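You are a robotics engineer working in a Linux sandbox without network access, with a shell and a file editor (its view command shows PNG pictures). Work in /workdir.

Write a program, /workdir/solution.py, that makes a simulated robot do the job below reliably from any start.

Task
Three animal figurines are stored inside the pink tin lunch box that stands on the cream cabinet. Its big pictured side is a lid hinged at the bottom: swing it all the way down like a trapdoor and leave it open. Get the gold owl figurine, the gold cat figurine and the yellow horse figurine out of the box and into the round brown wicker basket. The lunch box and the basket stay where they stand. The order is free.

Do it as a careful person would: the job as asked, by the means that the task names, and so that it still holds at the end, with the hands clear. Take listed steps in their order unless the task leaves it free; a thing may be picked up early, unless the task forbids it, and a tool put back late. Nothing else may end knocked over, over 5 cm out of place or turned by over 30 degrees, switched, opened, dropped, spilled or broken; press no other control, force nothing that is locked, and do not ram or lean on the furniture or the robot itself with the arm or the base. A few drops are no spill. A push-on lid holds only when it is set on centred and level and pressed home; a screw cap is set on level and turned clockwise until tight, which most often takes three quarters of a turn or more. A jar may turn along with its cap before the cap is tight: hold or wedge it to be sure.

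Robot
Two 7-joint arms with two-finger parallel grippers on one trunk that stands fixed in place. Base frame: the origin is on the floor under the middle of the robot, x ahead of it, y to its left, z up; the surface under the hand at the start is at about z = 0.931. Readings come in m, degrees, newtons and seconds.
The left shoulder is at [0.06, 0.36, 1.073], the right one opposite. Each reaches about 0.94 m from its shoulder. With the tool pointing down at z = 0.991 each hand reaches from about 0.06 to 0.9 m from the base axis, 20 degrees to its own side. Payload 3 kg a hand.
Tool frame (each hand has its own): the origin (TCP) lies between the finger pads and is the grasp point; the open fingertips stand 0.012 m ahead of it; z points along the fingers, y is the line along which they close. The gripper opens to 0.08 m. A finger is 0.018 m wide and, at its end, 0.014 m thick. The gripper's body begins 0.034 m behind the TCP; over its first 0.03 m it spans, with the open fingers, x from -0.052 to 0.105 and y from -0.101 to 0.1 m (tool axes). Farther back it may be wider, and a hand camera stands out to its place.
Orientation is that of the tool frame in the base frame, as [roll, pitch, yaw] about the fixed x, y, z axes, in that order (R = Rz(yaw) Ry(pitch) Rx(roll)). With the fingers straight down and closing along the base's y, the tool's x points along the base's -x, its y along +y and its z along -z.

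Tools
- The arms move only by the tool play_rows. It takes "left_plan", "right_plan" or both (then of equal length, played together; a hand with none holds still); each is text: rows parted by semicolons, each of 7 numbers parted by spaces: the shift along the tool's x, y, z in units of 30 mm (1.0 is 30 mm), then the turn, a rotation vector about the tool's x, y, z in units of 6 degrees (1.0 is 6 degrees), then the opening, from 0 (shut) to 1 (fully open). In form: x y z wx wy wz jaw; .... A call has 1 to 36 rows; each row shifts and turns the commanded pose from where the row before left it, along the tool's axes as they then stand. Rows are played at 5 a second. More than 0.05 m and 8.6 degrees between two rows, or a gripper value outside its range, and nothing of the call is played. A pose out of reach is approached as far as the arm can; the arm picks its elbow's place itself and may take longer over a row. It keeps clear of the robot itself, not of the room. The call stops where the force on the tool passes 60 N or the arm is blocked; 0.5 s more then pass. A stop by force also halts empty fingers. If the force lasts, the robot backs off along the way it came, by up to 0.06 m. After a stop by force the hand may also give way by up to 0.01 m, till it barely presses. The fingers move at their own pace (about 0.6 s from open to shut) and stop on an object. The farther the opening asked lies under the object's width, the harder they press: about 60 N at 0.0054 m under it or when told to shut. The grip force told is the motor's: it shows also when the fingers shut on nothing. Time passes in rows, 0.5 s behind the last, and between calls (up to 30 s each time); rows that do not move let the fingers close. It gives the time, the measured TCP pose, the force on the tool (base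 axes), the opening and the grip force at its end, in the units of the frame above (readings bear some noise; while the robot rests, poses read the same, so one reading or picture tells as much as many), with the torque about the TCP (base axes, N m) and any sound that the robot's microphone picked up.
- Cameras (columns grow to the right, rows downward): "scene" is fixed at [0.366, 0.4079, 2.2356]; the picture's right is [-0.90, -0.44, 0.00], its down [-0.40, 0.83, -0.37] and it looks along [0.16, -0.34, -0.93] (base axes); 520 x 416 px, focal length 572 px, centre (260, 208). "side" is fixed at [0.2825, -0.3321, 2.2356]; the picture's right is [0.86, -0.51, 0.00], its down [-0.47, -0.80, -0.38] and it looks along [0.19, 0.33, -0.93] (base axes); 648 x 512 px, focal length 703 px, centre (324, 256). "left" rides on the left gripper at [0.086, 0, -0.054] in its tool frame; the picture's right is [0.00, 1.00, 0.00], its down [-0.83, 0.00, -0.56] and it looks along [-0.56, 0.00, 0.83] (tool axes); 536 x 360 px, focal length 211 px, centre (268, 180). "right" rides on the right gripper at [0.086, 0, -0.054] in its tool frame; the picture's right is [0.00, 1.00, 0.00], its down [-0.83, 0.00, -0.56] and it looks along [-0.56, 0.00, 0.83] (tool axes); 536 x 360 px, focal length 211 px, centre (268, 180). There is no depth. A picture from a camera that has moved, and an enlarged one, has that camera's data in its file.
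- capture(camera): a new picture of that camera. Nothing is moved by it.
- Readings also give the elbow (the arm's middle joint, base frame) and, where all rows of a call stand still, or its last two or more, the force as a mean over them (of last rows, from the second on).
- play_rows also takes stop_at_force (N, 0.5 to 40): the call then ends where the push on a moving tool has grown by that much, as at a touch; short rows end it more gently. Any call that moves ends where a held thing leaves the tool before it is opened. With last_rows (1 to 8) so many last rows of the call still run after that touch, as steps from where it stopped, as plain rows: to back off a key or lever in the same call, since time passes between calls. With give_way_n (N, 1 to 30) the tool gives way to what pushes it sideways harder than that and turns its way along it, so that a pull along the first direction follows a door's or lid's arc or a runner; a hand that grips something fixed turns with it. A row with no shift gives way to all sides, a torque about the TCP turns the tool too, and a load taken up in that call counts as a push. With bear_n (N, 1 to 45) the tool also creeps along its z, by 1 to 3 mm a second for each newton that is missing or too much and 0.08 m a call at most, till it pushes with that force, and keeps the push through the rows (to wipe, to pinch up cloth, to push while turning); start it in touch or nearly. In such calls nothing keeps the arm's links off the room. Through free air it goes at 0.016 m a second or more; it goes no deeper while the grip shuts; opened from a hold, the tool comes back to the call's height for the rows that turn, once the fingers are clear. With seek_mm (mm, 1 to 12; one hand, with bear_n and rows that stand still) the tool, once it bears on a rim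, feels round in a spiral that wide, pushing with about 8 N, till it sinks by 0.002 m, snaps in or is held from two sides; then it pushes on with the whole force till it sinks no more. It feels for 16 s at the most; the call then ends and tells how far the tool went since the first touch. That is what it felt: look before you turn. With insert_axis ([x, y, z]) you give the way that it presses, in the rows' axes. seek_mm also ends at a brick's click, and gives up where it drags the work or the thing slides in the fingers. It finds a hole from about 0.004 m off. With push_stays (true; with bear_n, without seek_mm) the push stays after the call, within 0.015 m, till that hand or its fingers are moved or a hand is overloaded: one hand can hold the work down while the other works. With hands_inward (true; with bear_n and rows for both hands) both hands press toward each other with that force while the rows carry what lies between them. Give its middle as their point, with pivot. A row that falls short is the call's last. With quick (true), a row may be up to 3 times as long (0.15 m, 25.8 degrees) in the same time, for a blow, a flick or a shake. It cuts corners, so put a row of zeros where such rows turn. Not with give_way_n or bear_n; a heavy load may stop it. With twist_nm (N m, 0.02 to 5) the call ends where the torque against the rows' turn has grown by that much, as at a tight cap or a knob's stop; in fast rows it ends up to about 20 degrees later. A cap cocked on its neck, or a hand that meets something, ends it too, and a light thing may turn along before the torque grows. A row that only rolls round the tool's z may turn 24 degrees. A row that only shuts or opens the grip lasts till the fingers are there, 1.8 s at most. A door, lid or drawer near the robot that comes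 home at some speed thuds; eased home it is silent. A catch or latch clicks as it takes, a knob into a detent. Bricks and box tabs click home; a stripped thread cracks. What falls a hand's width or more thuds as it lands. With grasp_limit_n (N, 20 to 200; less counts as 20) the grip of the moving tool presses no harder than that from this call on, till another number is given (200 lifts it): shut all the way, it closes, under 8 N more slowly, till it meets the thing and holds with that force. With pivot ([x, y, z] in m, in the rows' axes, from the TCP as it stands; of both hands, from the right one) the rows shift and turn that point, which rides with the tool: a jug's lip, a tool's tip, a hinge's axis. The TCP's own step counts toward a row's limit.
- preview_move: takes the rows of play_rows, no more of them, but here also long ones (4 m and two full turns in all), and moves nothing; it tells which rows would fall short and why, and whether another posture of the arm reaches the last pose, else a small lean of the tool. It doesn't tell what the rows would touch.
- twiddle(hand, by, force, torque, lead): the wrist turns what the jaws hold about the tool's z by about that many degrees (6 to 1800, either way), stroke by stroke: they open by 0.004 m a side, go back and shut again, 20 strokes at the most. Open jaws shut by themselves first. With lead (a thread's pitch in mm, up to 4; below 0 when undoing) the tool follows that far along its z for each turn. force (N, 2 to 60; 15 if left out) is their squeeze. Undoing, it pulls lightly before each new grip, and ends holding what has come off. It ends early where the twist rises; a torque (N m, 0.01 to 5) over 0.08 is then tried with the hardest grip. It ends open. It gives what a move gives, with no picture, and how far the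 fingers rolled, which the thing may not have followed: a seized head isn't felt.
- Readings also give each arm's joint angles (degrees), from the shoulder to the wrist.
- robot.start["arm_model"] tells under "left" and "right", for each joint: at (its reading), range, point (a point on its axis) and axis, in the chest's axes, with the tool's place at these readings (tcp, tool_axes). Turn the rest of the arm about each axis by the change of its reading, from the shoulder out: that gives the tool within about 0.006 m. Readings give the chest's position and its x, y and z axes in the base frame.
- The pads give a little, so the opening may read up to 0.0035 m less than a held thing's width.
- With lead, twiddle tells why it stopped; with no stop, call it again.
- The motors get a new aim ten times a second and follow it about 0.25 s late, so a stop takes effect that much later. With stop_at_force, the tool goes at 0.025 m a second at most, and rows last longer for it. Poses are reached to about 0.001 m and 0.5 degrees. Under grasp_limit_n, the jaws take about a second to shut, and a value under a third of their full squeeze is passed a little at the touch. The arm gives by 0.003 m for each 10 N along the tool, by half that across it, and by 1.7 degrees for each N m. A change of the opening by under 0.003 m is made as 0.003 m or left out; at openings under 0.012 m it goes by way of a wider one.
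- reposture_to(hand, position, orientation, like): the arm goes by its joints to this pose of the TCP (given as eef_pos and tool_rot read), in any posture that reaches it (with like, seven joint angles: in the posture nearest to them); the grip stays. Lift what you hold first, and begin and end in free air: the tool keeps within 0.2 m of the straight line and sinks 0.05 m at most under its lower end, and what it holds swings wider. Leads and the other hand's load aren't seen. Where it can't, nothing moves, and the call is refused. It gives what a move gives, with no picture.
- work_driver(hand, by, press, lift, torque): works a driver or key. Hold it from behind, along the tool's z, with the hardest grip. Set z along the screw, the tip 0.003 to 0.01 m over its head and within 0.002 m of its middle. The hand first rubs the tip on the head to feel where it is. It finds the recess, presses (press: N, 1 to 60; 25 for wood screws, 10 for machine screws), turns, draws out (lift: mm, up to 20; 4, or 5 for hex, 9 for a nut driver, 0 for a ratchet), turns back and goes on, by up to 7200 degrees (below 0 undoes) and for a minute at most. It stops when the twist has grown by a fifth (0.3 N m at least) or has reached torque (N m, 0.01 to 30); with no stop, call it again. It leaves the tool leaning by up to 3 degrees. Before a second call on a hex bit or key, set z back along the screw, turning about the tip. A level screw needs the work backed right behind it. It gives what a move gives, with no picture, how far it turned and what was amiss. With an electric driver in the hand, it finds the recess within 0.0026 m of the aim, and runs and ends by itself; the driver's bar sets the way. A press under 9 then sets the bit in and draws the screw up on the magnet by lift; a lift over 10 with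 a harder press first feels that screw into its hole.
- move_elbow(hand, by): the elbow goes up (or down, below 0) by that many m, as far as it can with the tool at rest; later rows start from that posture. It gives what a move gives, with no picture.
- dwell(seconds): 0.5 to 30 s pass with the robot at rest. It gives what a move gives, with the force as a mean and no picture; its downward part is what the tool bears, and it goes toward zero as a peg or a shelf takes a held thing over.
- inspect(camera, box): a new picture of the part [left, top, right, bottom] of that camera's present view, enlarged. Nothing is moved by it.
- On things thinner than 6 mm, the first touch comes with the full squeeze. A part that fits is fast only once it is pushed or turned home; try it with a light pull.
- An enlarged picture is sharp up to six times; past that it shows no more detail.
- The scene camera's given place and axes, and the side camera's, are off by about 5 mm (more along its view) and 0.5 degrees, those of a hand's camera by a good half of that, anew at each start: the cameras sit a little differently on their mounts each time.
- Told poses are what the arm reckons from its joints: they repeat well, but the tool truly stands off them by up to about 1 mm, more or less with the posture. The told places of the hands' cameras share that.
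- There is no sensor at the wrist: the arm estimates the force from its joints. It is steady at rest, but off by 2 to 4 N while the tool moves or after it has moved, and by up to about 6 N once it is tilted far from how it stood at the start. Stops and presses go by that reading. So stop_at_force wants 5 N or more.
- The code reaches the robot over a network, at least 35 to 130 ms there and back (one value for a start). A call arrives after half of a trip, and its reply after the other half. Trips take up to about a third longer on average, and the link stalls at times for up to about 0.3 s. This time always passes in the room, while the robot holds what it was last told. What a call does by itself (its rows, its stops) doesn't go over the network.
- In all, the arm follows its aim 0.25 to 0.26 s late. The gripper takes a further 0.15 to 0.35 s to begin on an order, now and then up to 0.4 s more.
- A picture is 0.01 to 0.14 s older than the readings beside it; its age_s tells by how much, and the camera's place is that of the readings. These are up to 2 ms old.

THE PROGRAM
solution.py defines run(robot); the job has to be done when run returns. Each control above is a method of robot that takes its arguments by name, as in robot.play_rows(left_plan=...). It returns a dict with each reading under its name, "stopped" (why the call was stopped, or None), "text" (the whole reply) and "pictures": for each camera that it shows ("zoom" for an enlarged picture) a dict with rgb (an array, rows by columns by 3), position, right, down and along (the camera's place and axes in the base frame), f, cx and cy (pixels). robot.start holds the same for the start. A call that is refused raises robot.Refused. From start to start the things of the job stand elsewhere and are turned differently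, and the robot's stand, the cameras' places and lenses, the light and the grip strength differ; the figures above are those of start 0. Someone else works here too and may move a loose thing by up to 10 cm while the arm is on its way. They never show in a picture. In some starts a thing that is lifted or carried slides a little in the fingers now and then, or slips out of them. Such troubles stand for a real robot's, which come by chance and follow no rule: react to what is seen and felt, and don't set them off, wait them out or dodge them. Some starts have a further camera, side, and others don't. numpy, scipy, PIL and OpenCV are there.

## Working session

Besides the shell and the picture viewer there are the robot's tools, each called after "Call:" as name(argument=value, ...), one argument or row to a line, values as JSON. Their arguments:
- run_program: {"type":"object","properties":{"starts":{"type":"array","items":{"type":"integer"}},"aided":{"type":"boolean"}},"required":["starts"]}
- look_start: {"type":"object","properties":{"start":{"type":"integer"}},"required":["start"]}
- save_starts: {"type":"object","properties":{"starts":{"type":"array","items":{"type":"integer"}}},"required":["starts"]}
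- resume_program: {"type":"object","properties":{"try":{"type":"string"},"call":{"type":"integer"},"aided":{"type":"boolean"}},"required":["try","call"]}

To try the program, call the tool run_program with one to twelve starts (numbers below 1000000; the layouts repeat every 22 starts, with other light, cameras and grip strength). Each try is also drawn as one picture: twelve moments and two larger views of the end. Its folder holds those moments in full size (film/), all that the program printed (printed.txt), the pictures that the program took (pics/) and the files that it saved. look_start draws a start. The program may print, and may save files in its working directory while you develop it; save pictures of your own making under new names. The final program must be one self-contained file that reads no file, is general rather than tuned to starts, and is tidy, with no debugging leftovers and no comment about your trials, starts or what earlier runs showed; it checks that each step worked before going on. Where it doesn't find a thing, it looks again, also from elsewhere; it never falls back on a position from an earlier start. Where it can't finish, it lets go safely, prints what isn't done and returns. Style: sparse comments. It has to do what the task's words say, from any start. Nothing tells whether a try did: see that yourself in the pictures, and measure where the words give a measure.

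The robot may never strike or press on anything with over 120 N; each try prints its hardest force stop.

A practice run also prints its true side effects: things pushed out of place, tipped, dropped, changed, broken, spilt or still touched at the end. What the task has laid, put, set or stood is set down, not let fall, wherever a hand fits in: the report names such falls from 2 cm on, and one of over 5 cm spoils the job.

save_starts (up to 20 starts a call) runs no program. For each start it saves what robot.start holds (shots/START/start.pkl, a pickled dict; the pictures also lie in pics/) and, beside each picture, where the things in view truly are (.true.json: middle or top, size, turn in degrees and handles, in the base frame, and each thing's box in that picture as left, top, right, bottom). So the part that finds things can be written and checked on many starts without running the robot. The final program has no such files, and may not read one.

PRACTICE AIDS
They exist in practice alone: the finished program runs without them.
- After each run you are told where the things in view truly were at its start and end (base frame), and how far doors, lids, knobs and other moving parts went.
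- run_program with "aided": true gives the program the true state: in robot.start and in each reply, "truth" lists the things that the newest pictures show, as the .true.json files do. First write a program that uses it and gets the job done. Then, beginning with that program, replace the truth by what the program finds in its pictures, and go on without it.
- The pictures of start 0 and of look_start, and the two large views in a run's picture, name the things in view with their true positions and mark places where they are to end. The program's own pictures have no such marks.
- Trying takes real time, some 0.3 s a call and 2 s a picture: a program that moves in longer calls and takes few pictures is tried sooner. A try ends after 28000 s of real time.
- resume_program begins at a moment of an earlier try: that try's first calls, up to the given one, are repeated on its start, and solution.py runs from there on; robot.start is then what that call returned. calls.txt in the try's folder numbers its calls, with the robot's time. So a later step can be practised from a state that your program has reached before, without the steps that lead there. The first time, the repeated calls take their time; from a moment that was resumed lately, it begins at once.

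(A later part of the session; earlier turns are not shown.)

```bash
cd /workdir && cat dev/p8_job.py
```

```text
# ---------------------------------------------------------------- the job

TURN = 3  # setbacks after which another figurine gets its turn


class Job:
    def __init__(self, robot):
        self.rig = Rig(robot)
        self.watch = Watch(self.rig)
        self.room = self.watch.room
        self.lookouts = {hand: self.rig.joints(hand) for hand in HANDS}
        self.setbacks = dict.fromkeys(("lid", *SHAPES), 0.0)
        self.troubles = {}

    def survey(self):
        """Looks round from where the hands are, and if that fails from other places."""
        for share in (0, 0.3, 0.15, 0.6):
            try:
                return self.watch.survey()
            except Trouble:
                for hand in sorted(HANDS, key=self.rig.parked):
                    with suppress(Trouble):
                        self.rig.travel(self.room, hand, share * PARKED + (1 - share) * self.lookouts[hand])
        return self.watch.survey()

    def lid_is_open(self):
        return self.room.box is not None and self.room.box.angle > 84

    def open_lid(self):
        rig, room = self.rig, self.room
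        option, hand, posture = plan_lid(rig, room)
        rig.bring(room, hand, posture)
        self.watch.check(self.watch.glance(hand))
        (above, near, inside, *arc), openings = lid_stroke(room.box, *option)
        rig.set_opening(hand, openings[0])
        for aside in (0, 0.002, -0.002, 0.004):
            shift = aside * room.box.frame[:3, 0]
            rig.move(hand, [shifted(near, shift)], speed=0.06)
            rig.follow(hand, [shifted(inside, shift)], speed=0.015, stop_at_force=6)
            if rig.short_of(hand, shifted(inside, shift)) < 0.005:
                break
        else:
            rig.move(hand, [above], openings=[FULL_OPEN])
            raise Astray("the finger didn't get behind the lid")
        rig.follow(hand, arc, speed=0.05, openings=openings[3:])
        out = shifted(rig.tool(hand), -0.02 * room.box.frame[:3, 0])
        rig.follow(hand, [out], speed=0.012)
        rig.follow(hand, [shifted(out, 0.12 * UP)])
        room.box = replace(room.box, angle=88)
        self.watch.examine(room.box.point(0.02, 0, 0), 0.11)

    def in_basket(self, name):
        return name in self.room.figures and self.room.basket.holds(self.room.figures[name])

    def advance(self, name):
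        """Takes a figurine one stage on: out onto the lid, or into the basket."""
        if name in self.watch.missing:
            self.watch.search(name)
            return
        figure, turns_had = self.room.figures[name], self.setbacks[name] // TURN
        transfer = plan_transfer(self.rig, self.room, figure, turns_had)
        if cost_of(transfer) > POOR and turns_had % 2 and figure.upright and self.room.box.corners(figure):
            self.nudge(name)
            return
        if not transfer:
            raise Stuck(f"no way found to take the {name}")
        self.rig.bring(self.room, transfer.hand, transfer.posture)
        transfer = self.line_up(name, transfer)
        try:
            self.grip(name, transfer)
            self.carry(name, transfer)
        except Trouble:
            self.watch.lose(name)
            raise
        finally:
            self.let_go(name, transfer.hand)
        self.confirm(name, transfer)

    def nudge(self, name):
        """Moves a figurine off the box's wall, so that a finger fits in between."""
        rig, room, opening = self.rig, self.room, 0.055
        path, hand, posture = plan_nudge(rig, room, room.figures[name], opening)
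        rig.bring(room, hand, posture)
        self.watch.check(self.watch.glance(hand))
        path = room.box.frame @ path
        self.watch.lose(name)
        self.setbacks[name] += 0.5
        try:
            rig.move(hand, path[:2], openings=[opening] * 2)
            rig.follow(hand, path[2:4], speed=0.02, stop_at_force=7)
            rig.move(hand, path[4:], speed=0.06)
        finally:
            rig.set_opening(hand, FULL_OPEN)

    def line_up(self, name, transfer):
        """Looks at the figurine once more and centres the fingers on it."""
        rig, watch, hand, planned = self.rig, self.watch, transfer.hand, self.room.figures[name]
        rig.move(hand, [transfer.ready])
        watch.check(watch.glance(hand))
        score, seen = watch.compare(planned, [watch.look(hand, planned.middle, 0.07)], 0.003)
        grasp = seen.frame @ np.linalg.inv(planned.frame) @ transfer.grasp
        off = to_local(transfer.grasp, grasp[:3, 3])
        if score < LIKELY or abs(off[1]) > 0.004 or norm(off) > 0.005 + 0.001 * min(self.setbacks[name], 3):
            watch.lose(name)
            raise Trouble(f"the {name} isn't where it was")
        shift = off[1] * transfer.grasp[:3, 1]
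        self.room.figures[name] = planned.shifted(shift)
        return replace(transfer, grasp=shifted(transfer.grasp, shift),
                       way=[shifted(transfer.way[0], shift), *transfer.way[1:]])

    def grip(self, name, transfer):
        rig, hand = self.rig, transfer.hand
        rig.set_opening(hand, transfer.opening)
        rig.move(hand, [backed_off(transfer.grasp), backed_off(transfer.grasp, 0.04)], speed=0.06)
        rig.follow(hand, [transfer.grasp], speed=0.025, stop_at_force=7)
        if rig.short_of(hand, transfer.grasp) > 0.005:
            raise Trouble(f"the hand didn't get to the {name}")
        rig.set_opening(hand, 0, grasp_limit_n=40)
        least = transfer.width - (0.008 if transfer.basket else 0.014)
        if not max(least, 0.004) < rig.width(hand) < transfer.width + 0.006:
            raise Trouble(f"the {name} wasn't gripped")

    def carry(self, name, transfer):
        rig, room, hand, figure = self.rig, self.room, transfer.hand, self.room.figures[name]
        start, width, trail = rig.tool(hand), rig.width(hand), []

        def go(way):
            for corner in way:
                if abs(rig.width(hand) - width) > 0.003 and len(trail) < 2:
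                    raise Trouble(f"the {name} slid in the fingers")
                rig.move(hand, [corner], speed=0.06 if rig.short_of(hand, corner) < 0.1 else 0.12)
                if transfer.basket:
                    trail.append(corner)

        def note_place():
            room.figures[name] = replace(figure, frame=rig.tool(hand) @ np.linalg.inv(start) @ figure.frame)

        def go_over_basket():
            go(transfer.way)
            note_place()
            self.watch.check_basket(self.watch.glance(hand))
            return room.basket.foot - transfer.basket.foot

        try:
            if transfer.basket:
                shift = go_over_basket()
                if norm(shift) > 0.01:
                    transfer = plan_onward(rig, room, room.figures[name], transfer)
                    shift = go_over_basket()
                transfer = replace(transfer, way=[shifted(transfer.way[-1], shift)], goal=shifted(transfer.goal, shift))
            go(transfer.way)
            self.set_down(hand, transfer.goal, 0.001 if transfer.fall else 0.004)
        except Trouble:
            rig.settle()
            if rig.width(hand) > 0.003:
                for other in filter(self.in_basket, room.without(name).figures):
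                    self.watch.lose(other)
                rig.follow(hand, trail[::-1], speed=0.08)
                here = rig.tool(hand)
                rig.follow(hand, [shifted(here, (start[2, 3] - here[2, 3]) * UP)], stop_at_force=6)
            raise
        finally:
            note_place()

    def set_down(self, hand, goal, beyond):
        rig = self.rig
        for _ in range(3):
            before = rig.short_of(hand, goal)
            if before > 0.025:
                rig.follow(hand, [shifted(goal, 0.012 * UP)], speed=0.025, stop_at_force=7)
            if rig.width(hand) < 0.003:
                raise Trouble("the figurine slipped from the fingers")
            if rig.short_of(hand, goal) < 0.025:
                rig.follow(hand, [shifted(goal, -beyond * UP)], speed=0.012, stop_at_force=6)
                return
            if before - rig.short_of(hand, goal) < 0.006:
                break
        raise Trouble("something is in the way where the figurine should stand")

    def let_go(self, name, hand):
        rig = self.rig
        rig.set_opening(hand, rig.width(hand) + 0.012 if rig.opening[hand] == 0 else rig.opening[hand])
        rig.follow(hand, plan_retreat(self.room.without(name), rig.tool(hand), rig.opening[hand]), speed=0.08)
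        rig.set_opening(hand, FULL_OPEN)

    def confirm(self, name, transfer):
        """Looks whether the figurine is where it was put; after the last one, whether all are in the basket."""
        watch, figure = self.watch, settled(self.room.figures[name], self.room)
        watch.lose(name)
        watch.check([watch.look(transfer.hand)])
        score, _ = watch.compare(figure, [watch.look(transfer.hand, figure.middle, 0.08)], 0.003)
        if score > LIKELY:
            watch.regain(figure)
        if not self.undone():
            watch.examine(self.room.basket.foot, 0.09)

    def undone(self):
        return ["lid"] * (not self.lid_is_open()) + [name for name in SHAPES if not self.in_basket(name)]

    def rank(self, name):
        """The lid comes first, then a figurine just lost. The rest take turns, those outside the box ahead."""
        figure = self.room.figures.get(name)
        just_lost = not figure and not isinstance(self.troubles.get(name), Stuck)
        return name != "lid", not just_lost, self.setbacks[name] // TURN, bool(figure and self.room.box.holds(figure))

    def work(self):
        self.survey()
        while hopeful := [name for name in self.undone() if self.setbacks[name] < 5 * TURN]:
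            name = min(hopeful, key=self.rank)
            self.troubles.pop(name, None)
            try:
                if name == "lid":
                    self.open_lid()
                elif self.lid_is_open():
                    self.advance(name)
                else:
                    return
                self.setbacks[name] += 0.25
            except Trouble as why:
                self.troubles[name] = why
                self.setbacks[name] += TURN if isinstance(why, Stuck) else 1
                if isinstance(why, Astray):
                    self.survey()

    def finish(self):
        for hand in HANDS:
            try:
                self.rig.park(self.room, hand)
            except Trouble as why:
                print(f"The {hand} arm isn't drawn back: {why}.")
        for name in self.undone():
            lack = "the lid isn't open" if name == "lid" else f"the {name} isn't in the basket"
            print(f"Not done: {lack} ({self.troubles.get(name, 'not got to')}).")


def run(robot):
    job = Job(robot)
    try:
        job.work()
    except Trouble as why:
        print(f"Giving up: {why}.")
    job.finish()
```

```bash
cd /workdir && cat dev/p5_plan.py
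```

```text
# ---------------------------------------------------------------- planning the lid and the transfers

LIFT_COSTS = {0.026: -1.5, 0.018: -0.7, 0.01: 1.5}
EASY, RISKY, POOR = 7, 13, 18  # costs of a transfer


def lid_stroke(box, lean, aside, flip):
    """Tool poses and openings: into the gap behind the lid, then down with the lid resting on the near finger."""
    hinge = box.frame[:3, 3] + aside * box.frame[:3, 1]
    length = box.LID * box.scale

    def tool(tip, tilt):
        return aim(tip + TIP * box.up_lid(tilt), -box.up_lid(tilt), flip * box.frame[:3, 1])

    lid_edge = hinge + length * box.up_lid(box.angle) + 0.002 * box.up_lid(box.angle - 90)
    box_edge = hinge + box.scale * box.frame[:3, :3] @ (box.FRONT, 0, box.TOP)
    inward = box.up_lid(lean - 90)
    play = min(((box_edge - lid_edge) @ inward - FINGER) / 2, 0.008)
    opening = 0.022
    middle = lid_edge + (play - opening / 2) * inward
    poses = [tool(middle + back * box.up_lid(lean), lean) for back in (0.05, 0.008, -0.013)]
    openings = [opening] * 3
    # Half way down the hand stands still and the opening fingers lower the lid; this keeps the palm off the top.
    first, halfway, opened, last = np.clip(box.angle + np.array([8, 8, 18, 18]), (0, 35, 45, 82.5), 82.5)
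    stages = [(first, lean, opening, 0.016), (halfway, 40, opening, 0.016), (opened, 40, FULL_OPEN, 0.016),
              (opened, 40, FULL_OPEN, 0.016), (last, 35, FULL_OPEN, 0.012)]
    for before, after, count in zip(stages, stages[1:], (10, 10, 3, 14)):
        for angle, tilt, opening, depth in np.linspace(before, after, count):
            edge = hinge + length * box.up_lid(angle) - 0.002 * box.up_lid(angle - 90)
            poses.append(tool(edge - depth * box.up_lid(tilt) + opening / 2 * box.up_lid(tilt - 90), tilt))
            openings.append(opening)
    return poses, openings


def plan_lid(rig, room):
    """The lean, place and flip for the lid's stroke, the hand for it and the posture to begin in."""
    options = list(product((10, 18, 25), (0.04, -0.04, 0.075, -0.075), (1, -1)))
    paths = np.array([lid_stroke(room.box, *option)[0] for option in options])[:, [0, 2, 5, 9, 12, 22, 30, 35, 39]]
    bare = replace(room, with_lid=False)
    gaps = bare.clearance(paths[:, :-2], PALM).min(1)
    costs = 0.04 * np.array(options)[:, 0] + 5 * cramped(gaps, 0.015)
    index, hand, posture = rig.choose(bare, paths, costs)
    return options[index], hand, posture


@dataclass
class Transfer:
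    """One pick and place, as poses of the tool."""
    hand: str
    posture: np.ndarray
    ready: np.ndarray
    grasp: np.ndarray
    width: float
    opening: float
    cost: float
    lifted_posture: np.ndarray
    way: list = None
    goal: np.ndarray = None
    fall: float = 0.0
    basket: Basket = None  # where the basket stood when a goal in it was chosen


def cost_of(transfer):
    return transfer.cost if transfer else np.inf


def backed_off(tools, by=0.06):
    return shifted(tools, -by * tools[..., :3, 2])


def stand_offs(room, tools):
    """For each grasp, the nearest pose behind it at which the open hand is in free air."""
    ladder = np.stack([shifted(backed_off(tools, 0.06 + by), by / 3 * UP) for by in (0, 0.02, 0.04, 0.06, 0.09)], 1)
    return ladder[range(len(tools)), np.minimum(room.clearance(ladder, HAND_OUTLINE), 0.02).argmax(1)]


def grasp_poses(figure, from_above):
    """Tool poses that grip the upright figurine, each with the width there and a cost."""
    axes = figure.frame[:3, :3]
    for grip in figure.shape.grips:
        point = figure.frame[:3, 3] + figure.scale * axes @ grip.point
        if from_above:
            step, leans, shorts = 15.0, range(-30, 31, 10), (0.0, 0.004)
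        else:
            step, leans, shorts = 7.5, (*range(-85, -39, 5), *range(40, 86, 5)), (-0.002, 0.001)
        closings = [axes @ heading(grip.bearing + by) for by in np.arange(-90, 90, step) if abs(by) <= grip.leeway]
        for closing, sign, lean, short in product(closings, (1, -1), leans, shorts):
            y = sign * closing
            z = turn(y, lean) @ unit(y * y[2] - UP)
            yield aim(point - short * z, z, np.cross(y, z)), grip.width * figure.scale, grip.cost + 150 * short


def plain_grasps(room, figure, from_above):
    """Grasps of an upright figurine at which the hand fits in, as arrays: tool poses, widths, openings and costs."""
    tools, widths, costs = map(np.array, zip(*grasp_poses(figure, from_above)))
    others = room.without(figure.name)
    ways = np.stack([backed_off(tools, by) for by in (0, 0.015, 0.035, 0.06)], 1)
    palm = np.minimum(room.clearance(ways, PALM).min(1),
                      (room.shelf_distance(to_world(ways, PALM[:, :3])) - PALM[:, 3]).min((1, 2)) / 2.5)
    openings, best = np.zeros(len(tools)), np.full(len(tools), -1.0)
    for width, play in product(set(widths), (0.002, 0.003, 0.004, 0.006, 0.010)):
        some = np.flatnonzero((widths == width) & (palm > 0.002))
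        fingers = others.clearance(ways[some, :3], finger_balls(width + 2 * play)).min(1, initial=1)
        better = np.minimum(fingers, play) > best[some]
        best[some[better]], openings[some[better]] = np.minimum(fingers, play)[better], width + 2 * play
    costs = costs + 4 * cramped(palm, 0.012) + 4 * cramped(best, 0.007)
    keep = [i for i in np.argsort(costs) if best[i] > 0]
    return tools[keep], widths[keep], openings[keep], costs[keep]


def contacts(seen, skin, normals):
    """The skin as seen from each tool, and for each finger: where it would touch, the normal there, and how far out
    it has to pass."""
    points = to_world(seen, skin).astype(np.float32)
    x, y, z = np.moveaxis(points, -1, 0)
    sides = np.array([y, -y]) - ((np.abs(x) > 0.009) | (z > TIP - 0.002))
    reach = sides - 0.6 * excess(-0.007, z)
    weights = np.exp(np.maximum(reach - reach.max(-1, keepdims=True), -0.02) / 0.001)
    weights /= weights.sum(-1, keepdims=True)
    touches = np.einsum("snp,npi->sni", weights, points)
    touches[..., 1] = reach.max(-1) * [[1], [-1]]
    normals = np.einsum("nij,snj->sni", seen[:, :3, :3], weights @ normals)
    return points, touches, normals / np.maximum(norm(normals), 0.8)[..., None], sides.max(-1)


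def pinch(figure, depth, tools):
    """Centres the tools on what lies between their fingers. A grip costs more near the pads' edges, on slopes, if
    the figurine meets the palm, and if it can't hang down by the given depth."""
    shape, seen = figure.shape, np.linalg.inv(tools) @ figure.frame
    points, touches, normals, sides = contacts(seen, shape.skin * figure.scale, shape.normals)
    _, _, slopes, passes = contacts(seen, shape.bulk * figure.scale, shape.slopes)
    x, _, z = np.moveaxis(points, -1, 0)
    line, ends = unit(touches[0] - touches[1] + 0.002 * EY), touches[..., 1] + (passes - sides) * [[1], [-1]]
    middle, widths = ends.mean(0), ends[0] - ends[1]
    openings = 2 * (passes - [middle, -middle]).max(0) + 0.008
    edgy = 300 * excess(np.abs(touches[..., ::2]), 0.004).sum(-1) + 0.4e6 * excess(touches[..., 2], 0.001) ** 2
    costs = ((edgy + 80 * excess(0.91, np.abs(slopes[..., 1]))).sum(0) + 50 * (widths < 0.005)
             + 12 * (3 - line[:, 1] - ((normals[0] - normals[1]) * line).sum(-1))
             + 25 * norm((figure.middle - tools[:, :3, 3])[:, :2]) + 1000 * excess(openings, FULL_OPEN)
             + 1000 * excess(-0.031, (z + (np.abs(x) > 0.025)).min(-1))
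             + 150 * excess(depth, (0.85 * z + 0.5 * np.abs(x)).max(-1)))
    return tools @ pose(np.outer(middle, EY)), widths, np.clip(openings, 0, FULL_OPEN), costs


def bred_grasps(room, figure, random, depth=0.0, aside=0.0):
    """Grasps of any kind, bred from random ones, for a figurine that lies or stands in a corner.
    With aside, the hand stands that far off centre, so that a finger just fits between figurine and wall."""
    others, hand = room.without(figure.name), np.vstack([PALM, finger_balls(0), grown(WRIST, 0.012)])
    sides = np.sign(hand[:, 1]) * (np.arange(len(hand)) >= len(PALM))

    def rated(tools):
        tools, widths, openings, costs = pinch(figure, depth, tools)
        off_wall = np.sign(((room.box.point(0, 0, 0.06) - tools[:, :3, 3]) * tools[:, :3, 1]).sum(1))
        tools = tools @ pose(np.outer(aside * off_wall, EY))
        ways = np.stack([shifted(tools, 0.003 * UP), *(backed_off(tools, by) for by in (0, 0.02, 0.05))], 1)
        opened = hand[:, :3] + openings[:, None, None, None] / 2 * np.outer(sides, EY)
        gaps = others.distance(to_world(ways, opened)) - hand[:, 3]
        least = gaps.min((1, 2))
        costs += 8 * cramped(least.clip(-0.003), 0.006) + 100 * excess(0.001, gaps).sum((1, 2))
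        return [tools, widths, openings, costs, least]

    def elite(columns, count):
        order = np.argsort(columns[3])
        kinds = np.round(columns[0][order, :3] * (2, 0, 14, 50))
        return [column[order[np.sort(np.unique(kinds, axis=0, return_index=True)[1])[:count]]] for column in columns]

    count = 3000
    yaws = random.uniform(-1, 1, count) * (70 if room.box.holds(figure) else 180)
    axes = (room.box.frame[:3, :3] @ turn(UP, yaws) @ turn(EY, random.uniform(90, 180, count))
            @ turn(UP, random.normal(0, 15, count) + random.choice((0, 180), count)))
    best = rated(pose(to_world(figure.frame, random.choice(figure.shape.skin * figure.scale, count)), axes))
    for count, step in zip(np.geomspace(600, 200, 30).astype(int), np.geomspace(1, 0.25, 30)):
        best = elite(best, count)
        parents = best[0][(len(best[0]) * random.random(450) ** 1.5).astype(int)]
        shifts, turns = random.normal(0, step, (2, len(parents), 3))
        best = [np.concatenate(pair) for pair in zip(best, rated(parents @ pose(0.003 * shifts, turn(turns, 7))))]
    tools, widths, openings, costs, gaps = elite(best, 300)
    fits = gaps > -aside / 3
    keep = fits & (costs < max(costs[fits].min(initial=34) + 6, 16))
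    return tools[keep], widths[keep], openings[keep], costs[keep] + (aside / 0.0016) ** 2


def reachable_grasps(rig, room, grasps):
    """The best grasps for each hand and each lean of the tool."""
    tools, widths, openings, costs = (column[:300] for column in grasps)
    if not len(tools):
        return []
    paths = np.stack([stand_offs(room, tools), backed_off(tools), tools, shifted(tools, 0.015 * UP)], 1)
    kinds = np.round(np.column_stack([tools[:, 2, 0] * 10, tools[:, 2, 3] * 500]))
    found = []
    for hand in HANDS:
        first, last, cost = rig.best_postures(room, hand, paths)
        cost, taken = cost + costs, []
        for i in np.argsort(cost)[:np.isfinite(cost).sum()]:
            if taken.count(tuple(kinds[i])) < 2:
                taken.append(tuple(kinds[i]))
                found.append(Transfer(hand, first[i], paths[i, 0], tools[i], widths[i], openings[i], cost[i], last[i]))
    return sorted(found, key=cost_of)


def in_hand(figure, tool):
    return placed(np.linalg.inv(tool), figure.balls())


def resting(tools, load, level):
    """The tool poses raised or lowered so that the load just touches the level."""
    lowest = (to_world(tools, load[:, :3])[..., 2] - load[:, 3]).min(-1)
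    return shifted(tools, np.multiply.outer(level - lowest, UP))


def basket_spots(room, figure, anywhere):
    """Places on the basket's floor, with costs: near the wall and close up, to leave room for the rest."""
    basket = room.basket
    ring = (basket.TAPER * basket.radius - basket.WALL - 0.03) * heading(np.arange(0, 360, 20.0))
    spots = basket.foot + np.vstack([ring, 1.17 * ring, 0.5 * ring[::2], np.zeros(3)])
    costs = np.repeat((0, 0.5, 1.5, 2), (18, 18, 9, 1))
    inside = [other.balls() for other in room.without(figure.name).figures.values() if basket.holds(other)]
    if inside:
        gap = balls_distance(spots * (1, 1, 0), np.vstack(inside) * (1, 1, 0, 1)) - figure.shape.foot_radius
        costs += 150 * excess(0.008, gap) + 100 * excess(gap, 0.01) * (len(inside) == 1)
    keep = np.flatnonzero(costs < costs.min() + (3 if anywhere else 0.45))
    keep = keep[::1 + len(keep) // (20 if anywhere else 8)]
    return spots[keep], costs[keep]


def basket_goals(rig, room, figure, transfer, spots, spot_costs):
    """Ways to end the transfer in the basket, with the figurine as low and as upright as the hand allows."""
    basket, others = room.basket, room.without(figure.name)
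    load = in_hand(figure, transfer.grasp)
    hand = np.vstack([grown(PALM, 0.003), grown(finger_balls(transfer.width + 0.012), 0.001), load])
    grasp, middle = transfer.grasp[:3, :3], to_local(transfer.grasp, figure.middle)
    axis = grasp.T @ figure.frame[:3, 2]
    plumb = aim(np.zeros(3), -UP, np.cross(UP, grasp[:, 1]))[:3, :3]
    tilted = [grasp] if figure.upright else plumb @ turn(EY, np.array([-32, -16, 0, 16, 32]))
    options = list(product(tilted, range(-160, 161, 20), range(len(spots))))
    options = [options[i] for i in rig.random.permutation(len(options))[:400]]
    axes = turn(UP, [yaw for _, yaw, _ in options]) @ np.array([axes for axes, _, _ in options])
    tools = resting(pose(spots[[spot for _, _, spot in options]] - axes @ middle, axes), load,
                    basket.foot[2] + basket.FLOOR)
    costs = np.array([spot_costs[spot] + 0.004 * abs(yaw) for _, yaw, spot in options]) + 1 - axes[:, 2] @ axis
    found, waiting = [], np.flatnonzero(rig.arms[transfer.hand].within_reach(tools))
    outside = replace(others, basket=None, figures={}).clearance(tools[waiting], PALM, floors=False)
    costs[waiting] += 3 * cramped(outside, 0.02)
    waiting = waiting[outside > 0.005]
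    for fall in (0, 0.003, 0.006, 0.009, 0.012, 0.016, 0.022, 0.03, 0.038):
        raised = shifted(tools[waiting], fall * UP)
        fits = Room(room.table, basket=basket).clearance(raised, hand, floors=False) > 0
        fits[fits] = others.clearance(raised[fits], hand, floors=False) > 0
        found += [replace(transfer, goal=goal, fall=fall, basket=basket, cost=transfer.cost + cost + 250 * fall)
                  for goal, cost in zip(raised[fits], costs[waiting[fits]])]
        waiting = waiting[~fits]
        if len(found) > 30:
            break
    return found


def ways_to_basket(room, figure, transfer):
    """Corner points of the carry: straight across, round the box's corner, or over the box."""
    load = in_hand(figure, transfer.grasp)
    ends = np.array([transfer.grasp, transfer.goal])
    up, over = resting(ends, load, room.basket.foot[2] + room.basket.height + 0.03)
    start, end = to_local(room.box.frame, ends[:, :3, 3])
    corner = between(up, over, 2)[0]
    corner[:2, 3] = to_world(room.box.frame, np.array([(min(start[0], -0.13), end[1], 0)]))[0, :2]
    high = resting(ends, load, room.table + 0.235)
    return [([up, between(up, over, 2)[0], over], 0.0), ([up, corner, over], 0.3), ([*high, over], 1.5)]


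def best_carry(rig, room, figure, transfers):
    """The cheapest of the transfers whose way is clear for load, hand and arm."""
    others, best = room.without(figure.name), None
    transfers = sorted(transfers, key=cost_of)
    for first in range(0, len(transfers), 90):
        if cost_of(best) < transfers[first].cost + 0.7:
            break
        for hand in HANDS:
            batch, paths = [], []
            for transfer in transfers[first:first + 90]:
                if transfer.hand != hand:
                    continue
                corners = [transfer.grasp, *transfer.way, transfer.goal]
                path = np.array([step for a, b in zip(corners, corners[1:]) for step in between(a, b, 10)])
                load = in_hand(figure, transfer.grasp)
                palm, gaps = (others.clearance(path, balls, floors=False) for balls in (PALM, load))
                if palm.min() > min(palm[0] - 0.002, 0.001) and gaps.min() > min(gaps[0], 0) - 0.001:
                    tight = 4 * cramped(np.minimum(palm, gaps)[-31:-10].min(), 0.028)
                    batch.append(replace(transfer, cost=transfer.cost + tight))
                    paths.append(path[1::2])
            if batch:
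                starts = np.array([transfer.lifted_posture for transfer in batch])
                costs = rig.track(others, hand, starts, np.array(paths))[2] + [transfer.cost for transfer in batch]
                if costs.min() < cost_of(best):
                    best = replace(batch[costs.argmin()], cost=costs.min())
    return best


def plan_to_basket(rig, room, figure, grasps, anywhere):
    spots = basket_spots(room, figure, anywhere)
    goals = [goal for transfer in grasps for goal in basket_goals(rig, room, figure, transfer, *spots)]
    goals = sorted(goals, key=cost_of)[:300]
    return best_carry(rig, room, figure, [replace(goal, way=way, cost=goal.cost + cost)
                                          for goal in goals for way, cost in ways_to_basket(room, figure, goal)])


def plan_to_lid(rig, room, figure, grasps):
    """Draws the figurine out onto the open lid, where it can be gripped from above."""
    box, options = room.box, []
    side = np.sign(to_local(box.frame, room.basket.foot)[1])
    inward = to_local(box.frame, figure.balls()[:, :3])[:, 0].max()
    outward = -np.clip(inward + 0.027, 0, 0.13) * box.frame[:3, 0]
    # A foot that touches the lid's edge would take the box along, so it is swung inward before the lift.
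    swing = turn(box.frame[:3, 1], -5 * (figure.upright and box.holds(figure) and inward < 0.055))
    spots = ((0.125, 0.045, 0), (0.125, 0, 0.3), (0.10, 0.045, 0.8), (0.125, -0.045, 1))
    for transfer, (out, aside, cost), yaw, lift in product(grasps[:16], spots, (0, -20, 20), LIFT_COSTS):
        spot = to_world(box.lid_frame(), box.scale * np.array([(0.002, side * aside, out)]))[0]
        grasp, axes = transfer.grasp, turn(UP, yaw) @ transfer.grasp[:3, :3]
        goal = resting(pose(spot - axes @ to_local(grasp, figure.middle), axes), in_hand(figure, grasp), spot[2])
        swung = pose(grasp[:3, 3] + 0.003 * UP, swing @ grasp[:3, :3])
        way = [swung, shifted(swung, (lift - 0.003) * UP), shifted(grasp, max(lift, 0.016) * UP + outward),
               shifted(goal, 0.02 * UP)]
        cost += 0.01 * abs(yaw) + LIFT_COSTS[lift]
        options.append(replace(transfer, way=way, goal=goal, cost=transfer.cost + cost))
    return best_carry(rig, room, figure, options)


def plan_forward(rig, room, figure, grasps):
    """Draws a figurine from the back of the box to its front, when the hand has no room to lift it."""
    balls, options = figure.balls(), []
    by = (to_local(room.box.frame, balls[:, :3])[:, 0] - balls[:, 3]).min() - 0.005
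    for transfer, aside in product(grasps[:16] if by > 0.006 else [], (0, -0.4, 0.4)):
        ends = [transfer.grasp, shifted(transfer.grasp, by * room.box.frame[:3, :3] @ (-1, aside, 0))]
        cost = 1 + 30 * abs(to_local(room.box.frame, ends[1][:3, 3])[1])
        options.append(replace(transfer, way=[shifted(end, 0.003 * UP) for end in ends], goal=ends[1],
                               cost=transfer.cost + cost))
    return best_carry(rig, room, figure, options)


def plan_stage(rig, room, figure, grasps):
    grasps = reachable_grasps(rig, room, grasps)
    staged = plan_to_lid(rig, room, figure, grasps)
    if cost_of(staged) > RISKY and room.box.holds(figure):
        return min(staged, plan_forward(rig, room, figure, grasps), key=cost_of)
    return staged


def plan_transfer(rig, room, figure, turns_had):
    """Into the basket if the hand can get low enough there with it, else to a better place on the lid.
    The more turns the figurine has had, the harder the ways that are taken. None if there is no way."""
    direct, staged, inside = None, None, room.box.holds(figure)
    if not inside:
        if figure.upright:
            grasps = reachable_grasps(rig, room, plain_grasps(room, figure, True))
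        else:
            grasps = reachable_grasps(rig, room, bred_grasps(room, figure, rig.random, room.basket.height - 0.03))[:24]
        for anywhere in (False, True):
            direct = plan_to_basket(rig, room, figure, grasps, anywhere) or direct
            if direct and direct.fall < (0.017 if anywhere else 0.01):
                return direct
        if direct and (turns_had > 1 or norm(figure.middle - room.box.point(-0.12, 0, 0.03)) < 0.06):
            return direct
    if figure.upright:
        staged = plan_stage(rig, room, figure, plain_grasps(room, figure, False))
    for aside, enough in ((0, EASY), (0.003, RISKY), (0.0055, POOR))[:3 if inside and turns_had else 1]:
        if cost_of(staged) > enough:
            grasps = bred_grasps(room, figure, rig.random, aside=aside)
            staged = min(staged, plan_stage(rig, room, figure, grasps), key=cost_of)
    if inside and cost_of(staged) > EASY and not turns_had:
        raise Stuck(f"the {figure.name} is hard to get at")
    return staged or direct


def plan_nudge(rig, room, figure, opening):
    """One finger slips along the side wall up to the figurine and strokes it toward the middle of the box.
    Returns the tool's poses in the box's frame, the hand and the posture to begin in."""
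    box, others, alone = room.box, room.without(figure.name), Room(0, figures={figure.name: figure})
    side, inward, fingers = np.sign(to_local(box.frame, figure.middle)[1]), box.frame[:3, 0], finger_balls(opening)
    balls = np.vstack([grown(PALM, 0.002), fingers, grown(WRIST, 0.012)])
    yaws, leans, heights = np.transpose(list(product(range(0, 41, 5), range(45, 76, 5), (0.023, 0.03, 0.037))))
    axes = turn(UP, side * yaws) @ turn(EY, 180 - leans) @ turn(UP, 180)
    asides = box.HALF * box.scale - 0.0035 - (side * axes[:, 1] @ fingers[:, :3].T + fingers[:, 3]).max(1)
    touches = box.frame @ pose(np.outer(side * asides, EY) + np.outer(heights, UP), axes)
    for _ in range(70):
        free = (alone.clearance(touches, fingers) > 0) & (others.clearance(touches, balls) > 0.001)
        touches = shifted(touches, np.outer(0.001 * free, inward))
    strokes = 0.016 * heading(side * (yaws - 90)) @ box.frame[:3, :3].T
    sweeps = shifted(touches, np.linspace(0, strokes, 4))
    ways_in = shifted(touches, np.linspace(0.4 * strokes - 0.1 * inward, 0, 10, endpoint=False))
    ways_out = shifted(touches, np.linspace(strokes, strokes - 0.1 * inward, 10))
    paths = np.vstack([backed_off(ways_in[:1]), ways_in, sweeps, ways_out, backed_off(ways_out[-1:])]).swapaxes(0, 1)
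    bites = -alone.clearance(sweeps, fingers).min(0)
    costs = 100 * heights - 1000 * bites + 0.1 * yaws + 4 * cramped(others.clearance(paths, PALM).min(1), 0.008)
    costs[(others.clearance(paths, balls).min(1) < 0) | (bites < 0.002)] = np.inf
    paths = paths[:, [0, 1, 11, 14, -2, -1]]
    index, hand, posture = rig.choose(room, paths, costs)
    return np.linalg.inv(box.frame) @ paths[index], hand, posture


def plan_onward(rig, room, figure, transfer):
    """A new way into the basket for a figurine that is already held."""
    held = replace(transfer, grasp=rig.tool(transfer.hand), lifted_posture=rig.joints(transfer.hand))
    onward = plan_to_basket(rig, room, figure, [held], True)
    if not onward:
        raise Trouble("the basket can't be reached with this grip")
    return onward


def plan_retreat(room, tool, opening):
    """Two steps up or back, whichever leaves the hand more room. The box may have shifted and gets a wide berth."""
    balls, ways = np.vstack([PALM, finger_balls(opening)]), []
    for first in (shifted(tool, 0.055 * UP), backed_off(tool, 0.055)):
        for second in (shifted(first, 0.04 * UP), backed_off(first, 0.04)):
            path = np.array(between(tool, first, 6) + between(first, second, 3))
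            gaps, to_box = room.clearance(path, balls), Room(0, room.box).clearance(path, balls, floors=False)
            ways.append((np.minimum(gaps, 0.01).sum() + 0.05 * np.minimum(to_box, 0.07).sum(), [first, second]))
    return max(ways, key=SCORE)[1]


def plan_views(rig, room, mount, target, radius, elevation):
    """A hand and two postures in which its camera sees the surroundings of the target from different sides."""
    cameras, costs = [], []
    bearings = np.arange(90, 270, 15) + rig.random.uniform(0, 15)
    distance = np.clip(2.3 * radius, 0.23, 0.34)
    for bearing, height, farther, roll in product(bearings, (25, 38, 52, 68), (0, 0.04), (0, 180)):
        away = room.box.frame[:3, :3] @ turn(UP, bearing) @ turn(EY, -height)
        camera = aim(target + (distance + farther) * away[:, 0], -away[:, 0], turn(away[:, 0], roll) @ -away[:, 1])
        cameras.append(camera @ pose(np.zeros(3), turn(EX, -8)))
        costs.append(0.02 * abs(height - elevation) + 0.005 * abs(bearing - 180) + 5 * farther)
    tools = np.array(cameras) @ np.linalg.inv(mount)
    eyes = np.array(cameras)[:, :3, 3]
    keep = ((room.clearance(tools, HAND_OUTLINE) > 0.035)
            & (room.shelf_distance(np.linspace(eyes, target, 8)[:-1]).min(0) > 0.02))
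    tools, eyes, costs = tools[keep], eyes[keep], np.array(costs)[keep]
    marks = np.vstack([target, target + 0.6 * radius * heading(np.arange(0, 360, 45.0))])
    shown = replace(room, figures={}).shows(np.repeat(eyes, len(marks), 0), np.tile(marks, (len(eyes), 1)))
    costs -= 4 * shown.reshape(-1, len(marks)).mean(1)
    apart = np.degrees(norm(unit(eyes - target)[:, None] - unit(eyes - target)))
    offers = [(np.inf, None, None)]
    for hand in HANDS if len(tools) else ():
        q, _, cost = rig.best_postures(room, hand, tools[:, None], 6)
        cost += costs + 0.5 * rig.parked(hand)
        pairs = cost[:, None] + cost + 0.15 * excess(42, apart) + 0.004 * norm(q[:, None] - q)
        pair = q[list(np.unravel_index(pairs.argmin(), pairs.shape))]
        offers.append((pairs.min(), hand, pair[np.argsort(norm(pair - rig.joints(hand)))]))
    cost, hand, postures = min(offers, key=SCORE)
    if not np.isfinite(cost):
        raise Stuck("no clear place to look from")
    return hand, postures
```

```bash
cd /workdir && sed -n 150,175p dev/p3_room.py; cat dev/harness.py; cat dev/x_bold.py; cat dev/ed.py
```

```text
    def point(self, *local):
        return self.frame[:3, 3] + self.frame[:3, :3] @ local

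    def inland(self, points):
        """How far the points lie inside the ground plan of the box and its open lid."""
        x, y, _ = np.moveaxis(to_local(self.frame, points) / self.scale, -1, 0)
        return np.minimum.reduce([x + self.LID, self.BACK - x, self.HALF - np.abs(y)])

    def holds(self, figure):
        return self.inland(figure.middle) > 0 and to_local(self.frame, figure.middle)[0] > -0.025

    def corners(self, figure):
        return self.holds(figure) and self.HALF * self.scale - abs(to_local(self.frame, figure.middle)[1]) < 0.038

    def distance(self, points):
        local = to_local(self.frame, points) / self.scale
        low, high = np.array([(self.FRONT, -self.HALF, -self.HINGE), (self.BACK, self.HALF, self.TOP)])
        hollow = block_distance(local, low + (-1, 0.002, 0.002), high - 0.002)
        walls = np.maximum(block_distance(local, low, high), -hollow)
        walls = np.where(hollow < 0, np.hypot(hollow, excess(self.FRONT, local[..., 0])), walls)
        handle = block_distance(local, (0.04, -0.048, self.TOP), (0.05, 0.048, self.TOP + 0.029))
        return np.minimum(walls, handle) * self.scale

    def lid_distance(self, points):
        local = to_local(self.lid_frame(), points) / self.scale

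# ======== DEV HARNESS
import pickle,time,builtins,traceback,functools
_log=open("log.txt","w")
def log(*a): builtins.print(*a,file=_log,flush=True)
np.set_printoptions(precision=4, suppress=True, linewidth=200)
T={}; DATA=[]; JOB=[]; LABEL=['']; EVENTS=[]
def absorb(rep):
    for t in rep.get('truth',[]):
        if 'figurine' in t['name'] and t['size'][2]>0.1: continue
        T[t['name']]=t
def _call(s,control,_old=Rig.call,**kw):
    try: rep=_old(s,control,**kw)
    except Trouble as e: log('   !!',e); EVENTS.append('refused'); raise
    absorb(rep); s.ncalls=getattr(s,'ncalls',0)+1
    if control in('play_rows','reposture_to'):
        h=kw.get('hand') or ('left' if 'left_plan' in kw else 'right')
        log('     #%d'%s.ncalls,control[:4],h[0],rep['clock'],rep[h+'_eef_pos'],'F',rep[h+'_ft_force'],'w',rep[h+'_gripper_width'],'q',s.joints(h).round().astype(int),
              'dq %d'%np.abs(s.joints(h)-kw['like']).max() if 'like' in kw else '',JOB and 'gap %.3f'%s.gaps(JOB[0].room,h,s.arms[h].centres(s.joints(h)[None]))[0,:-len(HAND_OUTLINE)].min(),(rep['stopped'] or '')[:75])
    return rep
Rig.call=_call
def _look(s,camera,target=None,radius=None,_old=Watch.look):
    v=_old(s,camera,target,radius); rig=s.rig; p=dict(rig.state['pictures']['zoom']); p['rgb']=cv2.imencode('.png',p['rgb'])[1]
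    DATA.append(dict(label=LABEL[-1],cam=camera,pic=p,truth=dict(T),tools={h:rig.tool(h) for h in HANDS},q={h:rig.joints(h) for h in HANDS},w={h:rig.width(h) for h in HANDS},
        offset=s.offsets[v.index].copy(),white=s.whites[v.index],room=dump_room(s.room)))
    log('     pic',len(DATA)-1,camera,'zoom' if radius else ''); return v
Watch.look=_look
def dump_room(r): return dict(table=r.table,box=r.box and (r.box.frame,r.box.scale,r.box.angle),basket=r.basket and (r.basket.foot,r.basket.radius,r.basket.height),shelf=r.shelf,top=r.top,edges=r.edges,figures={n:(f.frame,f.scale) for n,f in r.figures.items()})
def fig_err(f):
    t=T.get(f.name+' figurine')
    if not t: return '%s at %s up %.2f'%(f.name,f.middle.round(3),f.frame[2,2])
    if t['tilt']>10 or not f.upright: return '%s lying? est %s up %.2f true %s tilt %s'%(f.name,f.middle.round(3),f.frame[2,2],t['centre'],t['tilt'])
    g=true_fig(f.name,t); head=lambda f:to_world(f.frame,f.scale*np.array([f.shape.grips[0].point]))[0]
    return '%s err %s %.0fdeg'%(f.name,((head(f)-head(g))*1000).round(1),norm(twist(f.frame,g.frame)))
def errs():
    r=JOB[0].room; out=[]
    if r.box and 'lunch box lid' in T:
        t=true_box(T); b=r.box; out.append('box err %s true %s'%(np.r_[to_local(t.frame,b.frame[:3,3])*1000,twist(t.frame,b.frame)[2],(b.scale-t.scale)*100,b.angle-t.angle].round(1),t.frame[:2,3]))
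    elif r.box: out.append('box %s %.1f'%(r.box.frame[:3,3].round(4),r.box.angle))
    if r.basket and 'wicker basket' in T:
        t=T['wicker basket']; k=r.basket; out.append('basket err %s true %s'%((np.r_[k.foot[:2]-t['centre'][:2],k.foot[2]-t['foot_top_z'][0],k.radius-t['size'][0]/2,k.height-t['size'][2]]*1000).round(1),t['centre'][:2]))
    elif r.basket: out.append('basket %s'%r.basket.foot.round(4))
    return ' '.join(out)
def trace(owner,name,after=None,before=lambda *a:''):
    old=globals()[name] if owner is None else getattr(owner,name)
    def new(*a,**k):
        t0=time.process_time(); LABEL.append(name+' '+str(before(*a)))
        try: r=old(*a,**k)
        except Trouble as e:
            log(LABEL[-1],'TROUBLE',e)
            if not hasattr(e,'seen'): e.seen=1; EVENTS.append(f'#{JOB[0].rig.ncalls} {LABEL[-1]}: {str(e)[:70]}')
            raise
        finally: lab=LABEL.pop()
        log(lab,'%.1fs'%(time.process_time()-t0),after(r,*a) if after else ''); return r
    if owner is None: globals()[name]=new
    else: setattr(owner,name,new)
def tr(t,*a): return t and 'hand %s lean %.0f w %.4f open %.4f fall %.3f cost %.1f %s goal %s'%(t.hand,np.degrees(np.arccos(-t.grasp[2,2])),t.width,t.opening,t.fall,t.cost,'BASKET' if t.basket else 'LID',t.goal[:3,3].round(3))
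trace(None,'best_fit',lambda r,*a:'%s share %.2f n %d'%(type(r.thing).__name__,r.share,r.count))
trace(None,'plan_transfer',tr); trace(None,'plan_onward',tr); trace(None,'plan_lid',lambda r,*a:r[:2]); trace(None,'plan_views',lambda r,*a:r[0])
trace(None,'find_figure',lambda r,*a:'%.2f %s'%(r[0],fig_err(r[1])))
trace(Watch,'compare',lambda r,*a:'%.2f %s | prior %s'%(r[0],fig_err(r[1]),fig_err(a[1])))
trace(Watch,'take_box',lambda r,*a:'%.2f '%r.share+errs())
trace(None,'refit',lambda r,*a:'%s share %.2f n %d views %d'%(type(r.thing).__name__,r.share,r.count,len(a[2])))
for n in('find_basket','check_basket','survey'): trace(Watch,n,lambda r,*a:errs())
trace(Watch,'find_furniture',lambda r,s,*a:(s.room.shelf is not None and to_local(s.room.top,s.room.shelf[:3,3]).round(3),np.round(s.room.edges,3)))
trace(Watch,'examine',lambda r,*a:len(r),lambda s,p,r,*h:(p.round(3),r)); trace(Job,'open_lid')
for n in('nudge','line_up','grip','carry','let_go','confirm','advance'): trace(Job,n,None,lambda s,n,*a:n)
def _init(s,robot,_old=Job.__init__): _old(s,robot); JOB.append(s)
Job.__init__=_init
def run(robot,_old=run):
    absorb(robot.start)
    try: _old(robot)
    except BaseException: log(traceback.format_exc()); raise
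    finally:
        pickle.dump(DATA,open('data.pkl','wb')); builtins.print('events:',EVENTS,'cpu %.0f'%time.process_time())

PUSH=[]
def push(job,name,dn,dv):
    rig,room=job.rig,job.room
    for it in range(2):
        job.watch.examine(room.box.point(0.02,0,0),0.11); f=true_fig(name,T[name+' figurine']); box=room.box; r=f.shape.foot_radius*f.scale
        p=to_local(box.frame,f.frame[:3,3]); sg=np.sign(p[1]); p[2]=0.02
        q=np.array([(Box.BACK-0.002)*box.scale-r-dn,sg*((Box.HALF-0.002)*box.scale-r-dv),p[2]]); d=unit(q-p)
        if norm(q-p)<0.003 or d[0]<-0.3 or d[1]*sg<-0.1: return
        if it: d[0]=max(d[0],0.3); d=unit(d)
        B=finger_balls(0.002); H=np.vstack([PALM,B,grown(WRIST,0.012)]); O=[]
        for yaw,lean,flip in product(range(0,51,5),range(40,66,5),(0,180)):
            R=turn(UP,sg*yaw)@turn(EY,180-lean)@turn(UP,flip); P=B[:,:3]@R.T
            back=next(b for b in np.arange(0.05,0,-0.0005) if (norm((P-b*d)[:,:2])-B[:,3]).min()<r-0.0005)
            t=box.frame@pose(q-back*d,R); s=shifted(t,-(norm(q-p)+0.006)*box.frame[:3,:3]@d); g=room.without(name).clearance(np.array([t]+[backed_off(s,b) for b in np.arange(0,0.101,0.01)]),H).min()
            O.append((0.1*abs(yaw-sg*np.degrees(np.arctan2(d[1],d[0])))+10*cramped(g,0.003),t))
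        O=[o for o in sorted(O,key=SCORE)[:20] if o[0]<8]; n=len(O)
        if not n: return
        t=reachable_grasps(rig,room,(np.array([o[1] for o in O]),np.zeros(n),np.zeros(n),np.array([o[0] for o in O])))[0]; h=t.hand
        s=shifted(t.grasp,-(norm(q-p)+0.006)*box.frame[:3,:3]@d)
        rig.bring(room,h,t.posture); rig.set_opening(h,0.002); rig.move(h,[backed_off(s,0.08),s],speed=0.06); rig.follow(h,[t.grasp],speed=0.012)
        rig.move(h,[s,backed_off(s,0.1)],speed=0.06); rig.set_opening(h,FULL_OPEN)
        builtins.print('pushed',(q*1000).round(),where(job,name,h)); name in room.figures and job.watch.lose(name)
def experiment(job):
    job.watch.offsets[:]=0
    job.setbacks['cat']=job.setbacks['owl']=TURN
    if PUSH: job.survey()
    for a in PUSH: push(job,*a)
    builtins.print('calls',job.rig.ncalls)
    old=Job.let_go
    def let_go(s,name,hand):
        old(s,name,hand); builtins.print('   after',where(s,name,hand))
    Job.let_go=let_go
    def nudge(s,name,oldn=Job.nudge):
        oldn(s,name); builtins.print('NUDGED',where(s,name,'scene'))
    Job.nudge=nudge
    oldg=Job.grip
    def reach(s,name,t):
        builtins.print('plan',tr(t)[:-30],(to_local(s.room.box.frame,t.grasp[:3,3])*1000).round())
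        try: oldg(s,name,t)
        finally: t.basket or builtins.print('   reached',where(s,name,t.hand))
    Job.grip=reach
    job.work()
def _adv(s,name,_old=Job.advance,n=[0]):
    n[0]+=1
    if n[0]>25: s.setbacks[name]=99; return
    return _old(s,name)
Job.advance=_adv
def sub(f,a,b):
    import glob
    f=glob.glob(f'/workdir/dev/{f}*.py')[0]
    s=open(f).read(); assert s.count(a)==1,(f,s.count(a),a); open(f,'w').write(s.replace(a,b))
def block(f,a,b,new):
    import glob
    f=glob.glob(f'/workdir/dev/{f}*.py')[0]
    s=open(f).read(); i=s.index(a); j=s.index(b,i+1) if b else len(s); open(f,'w').write(s[:i]+new+s[j:])
```

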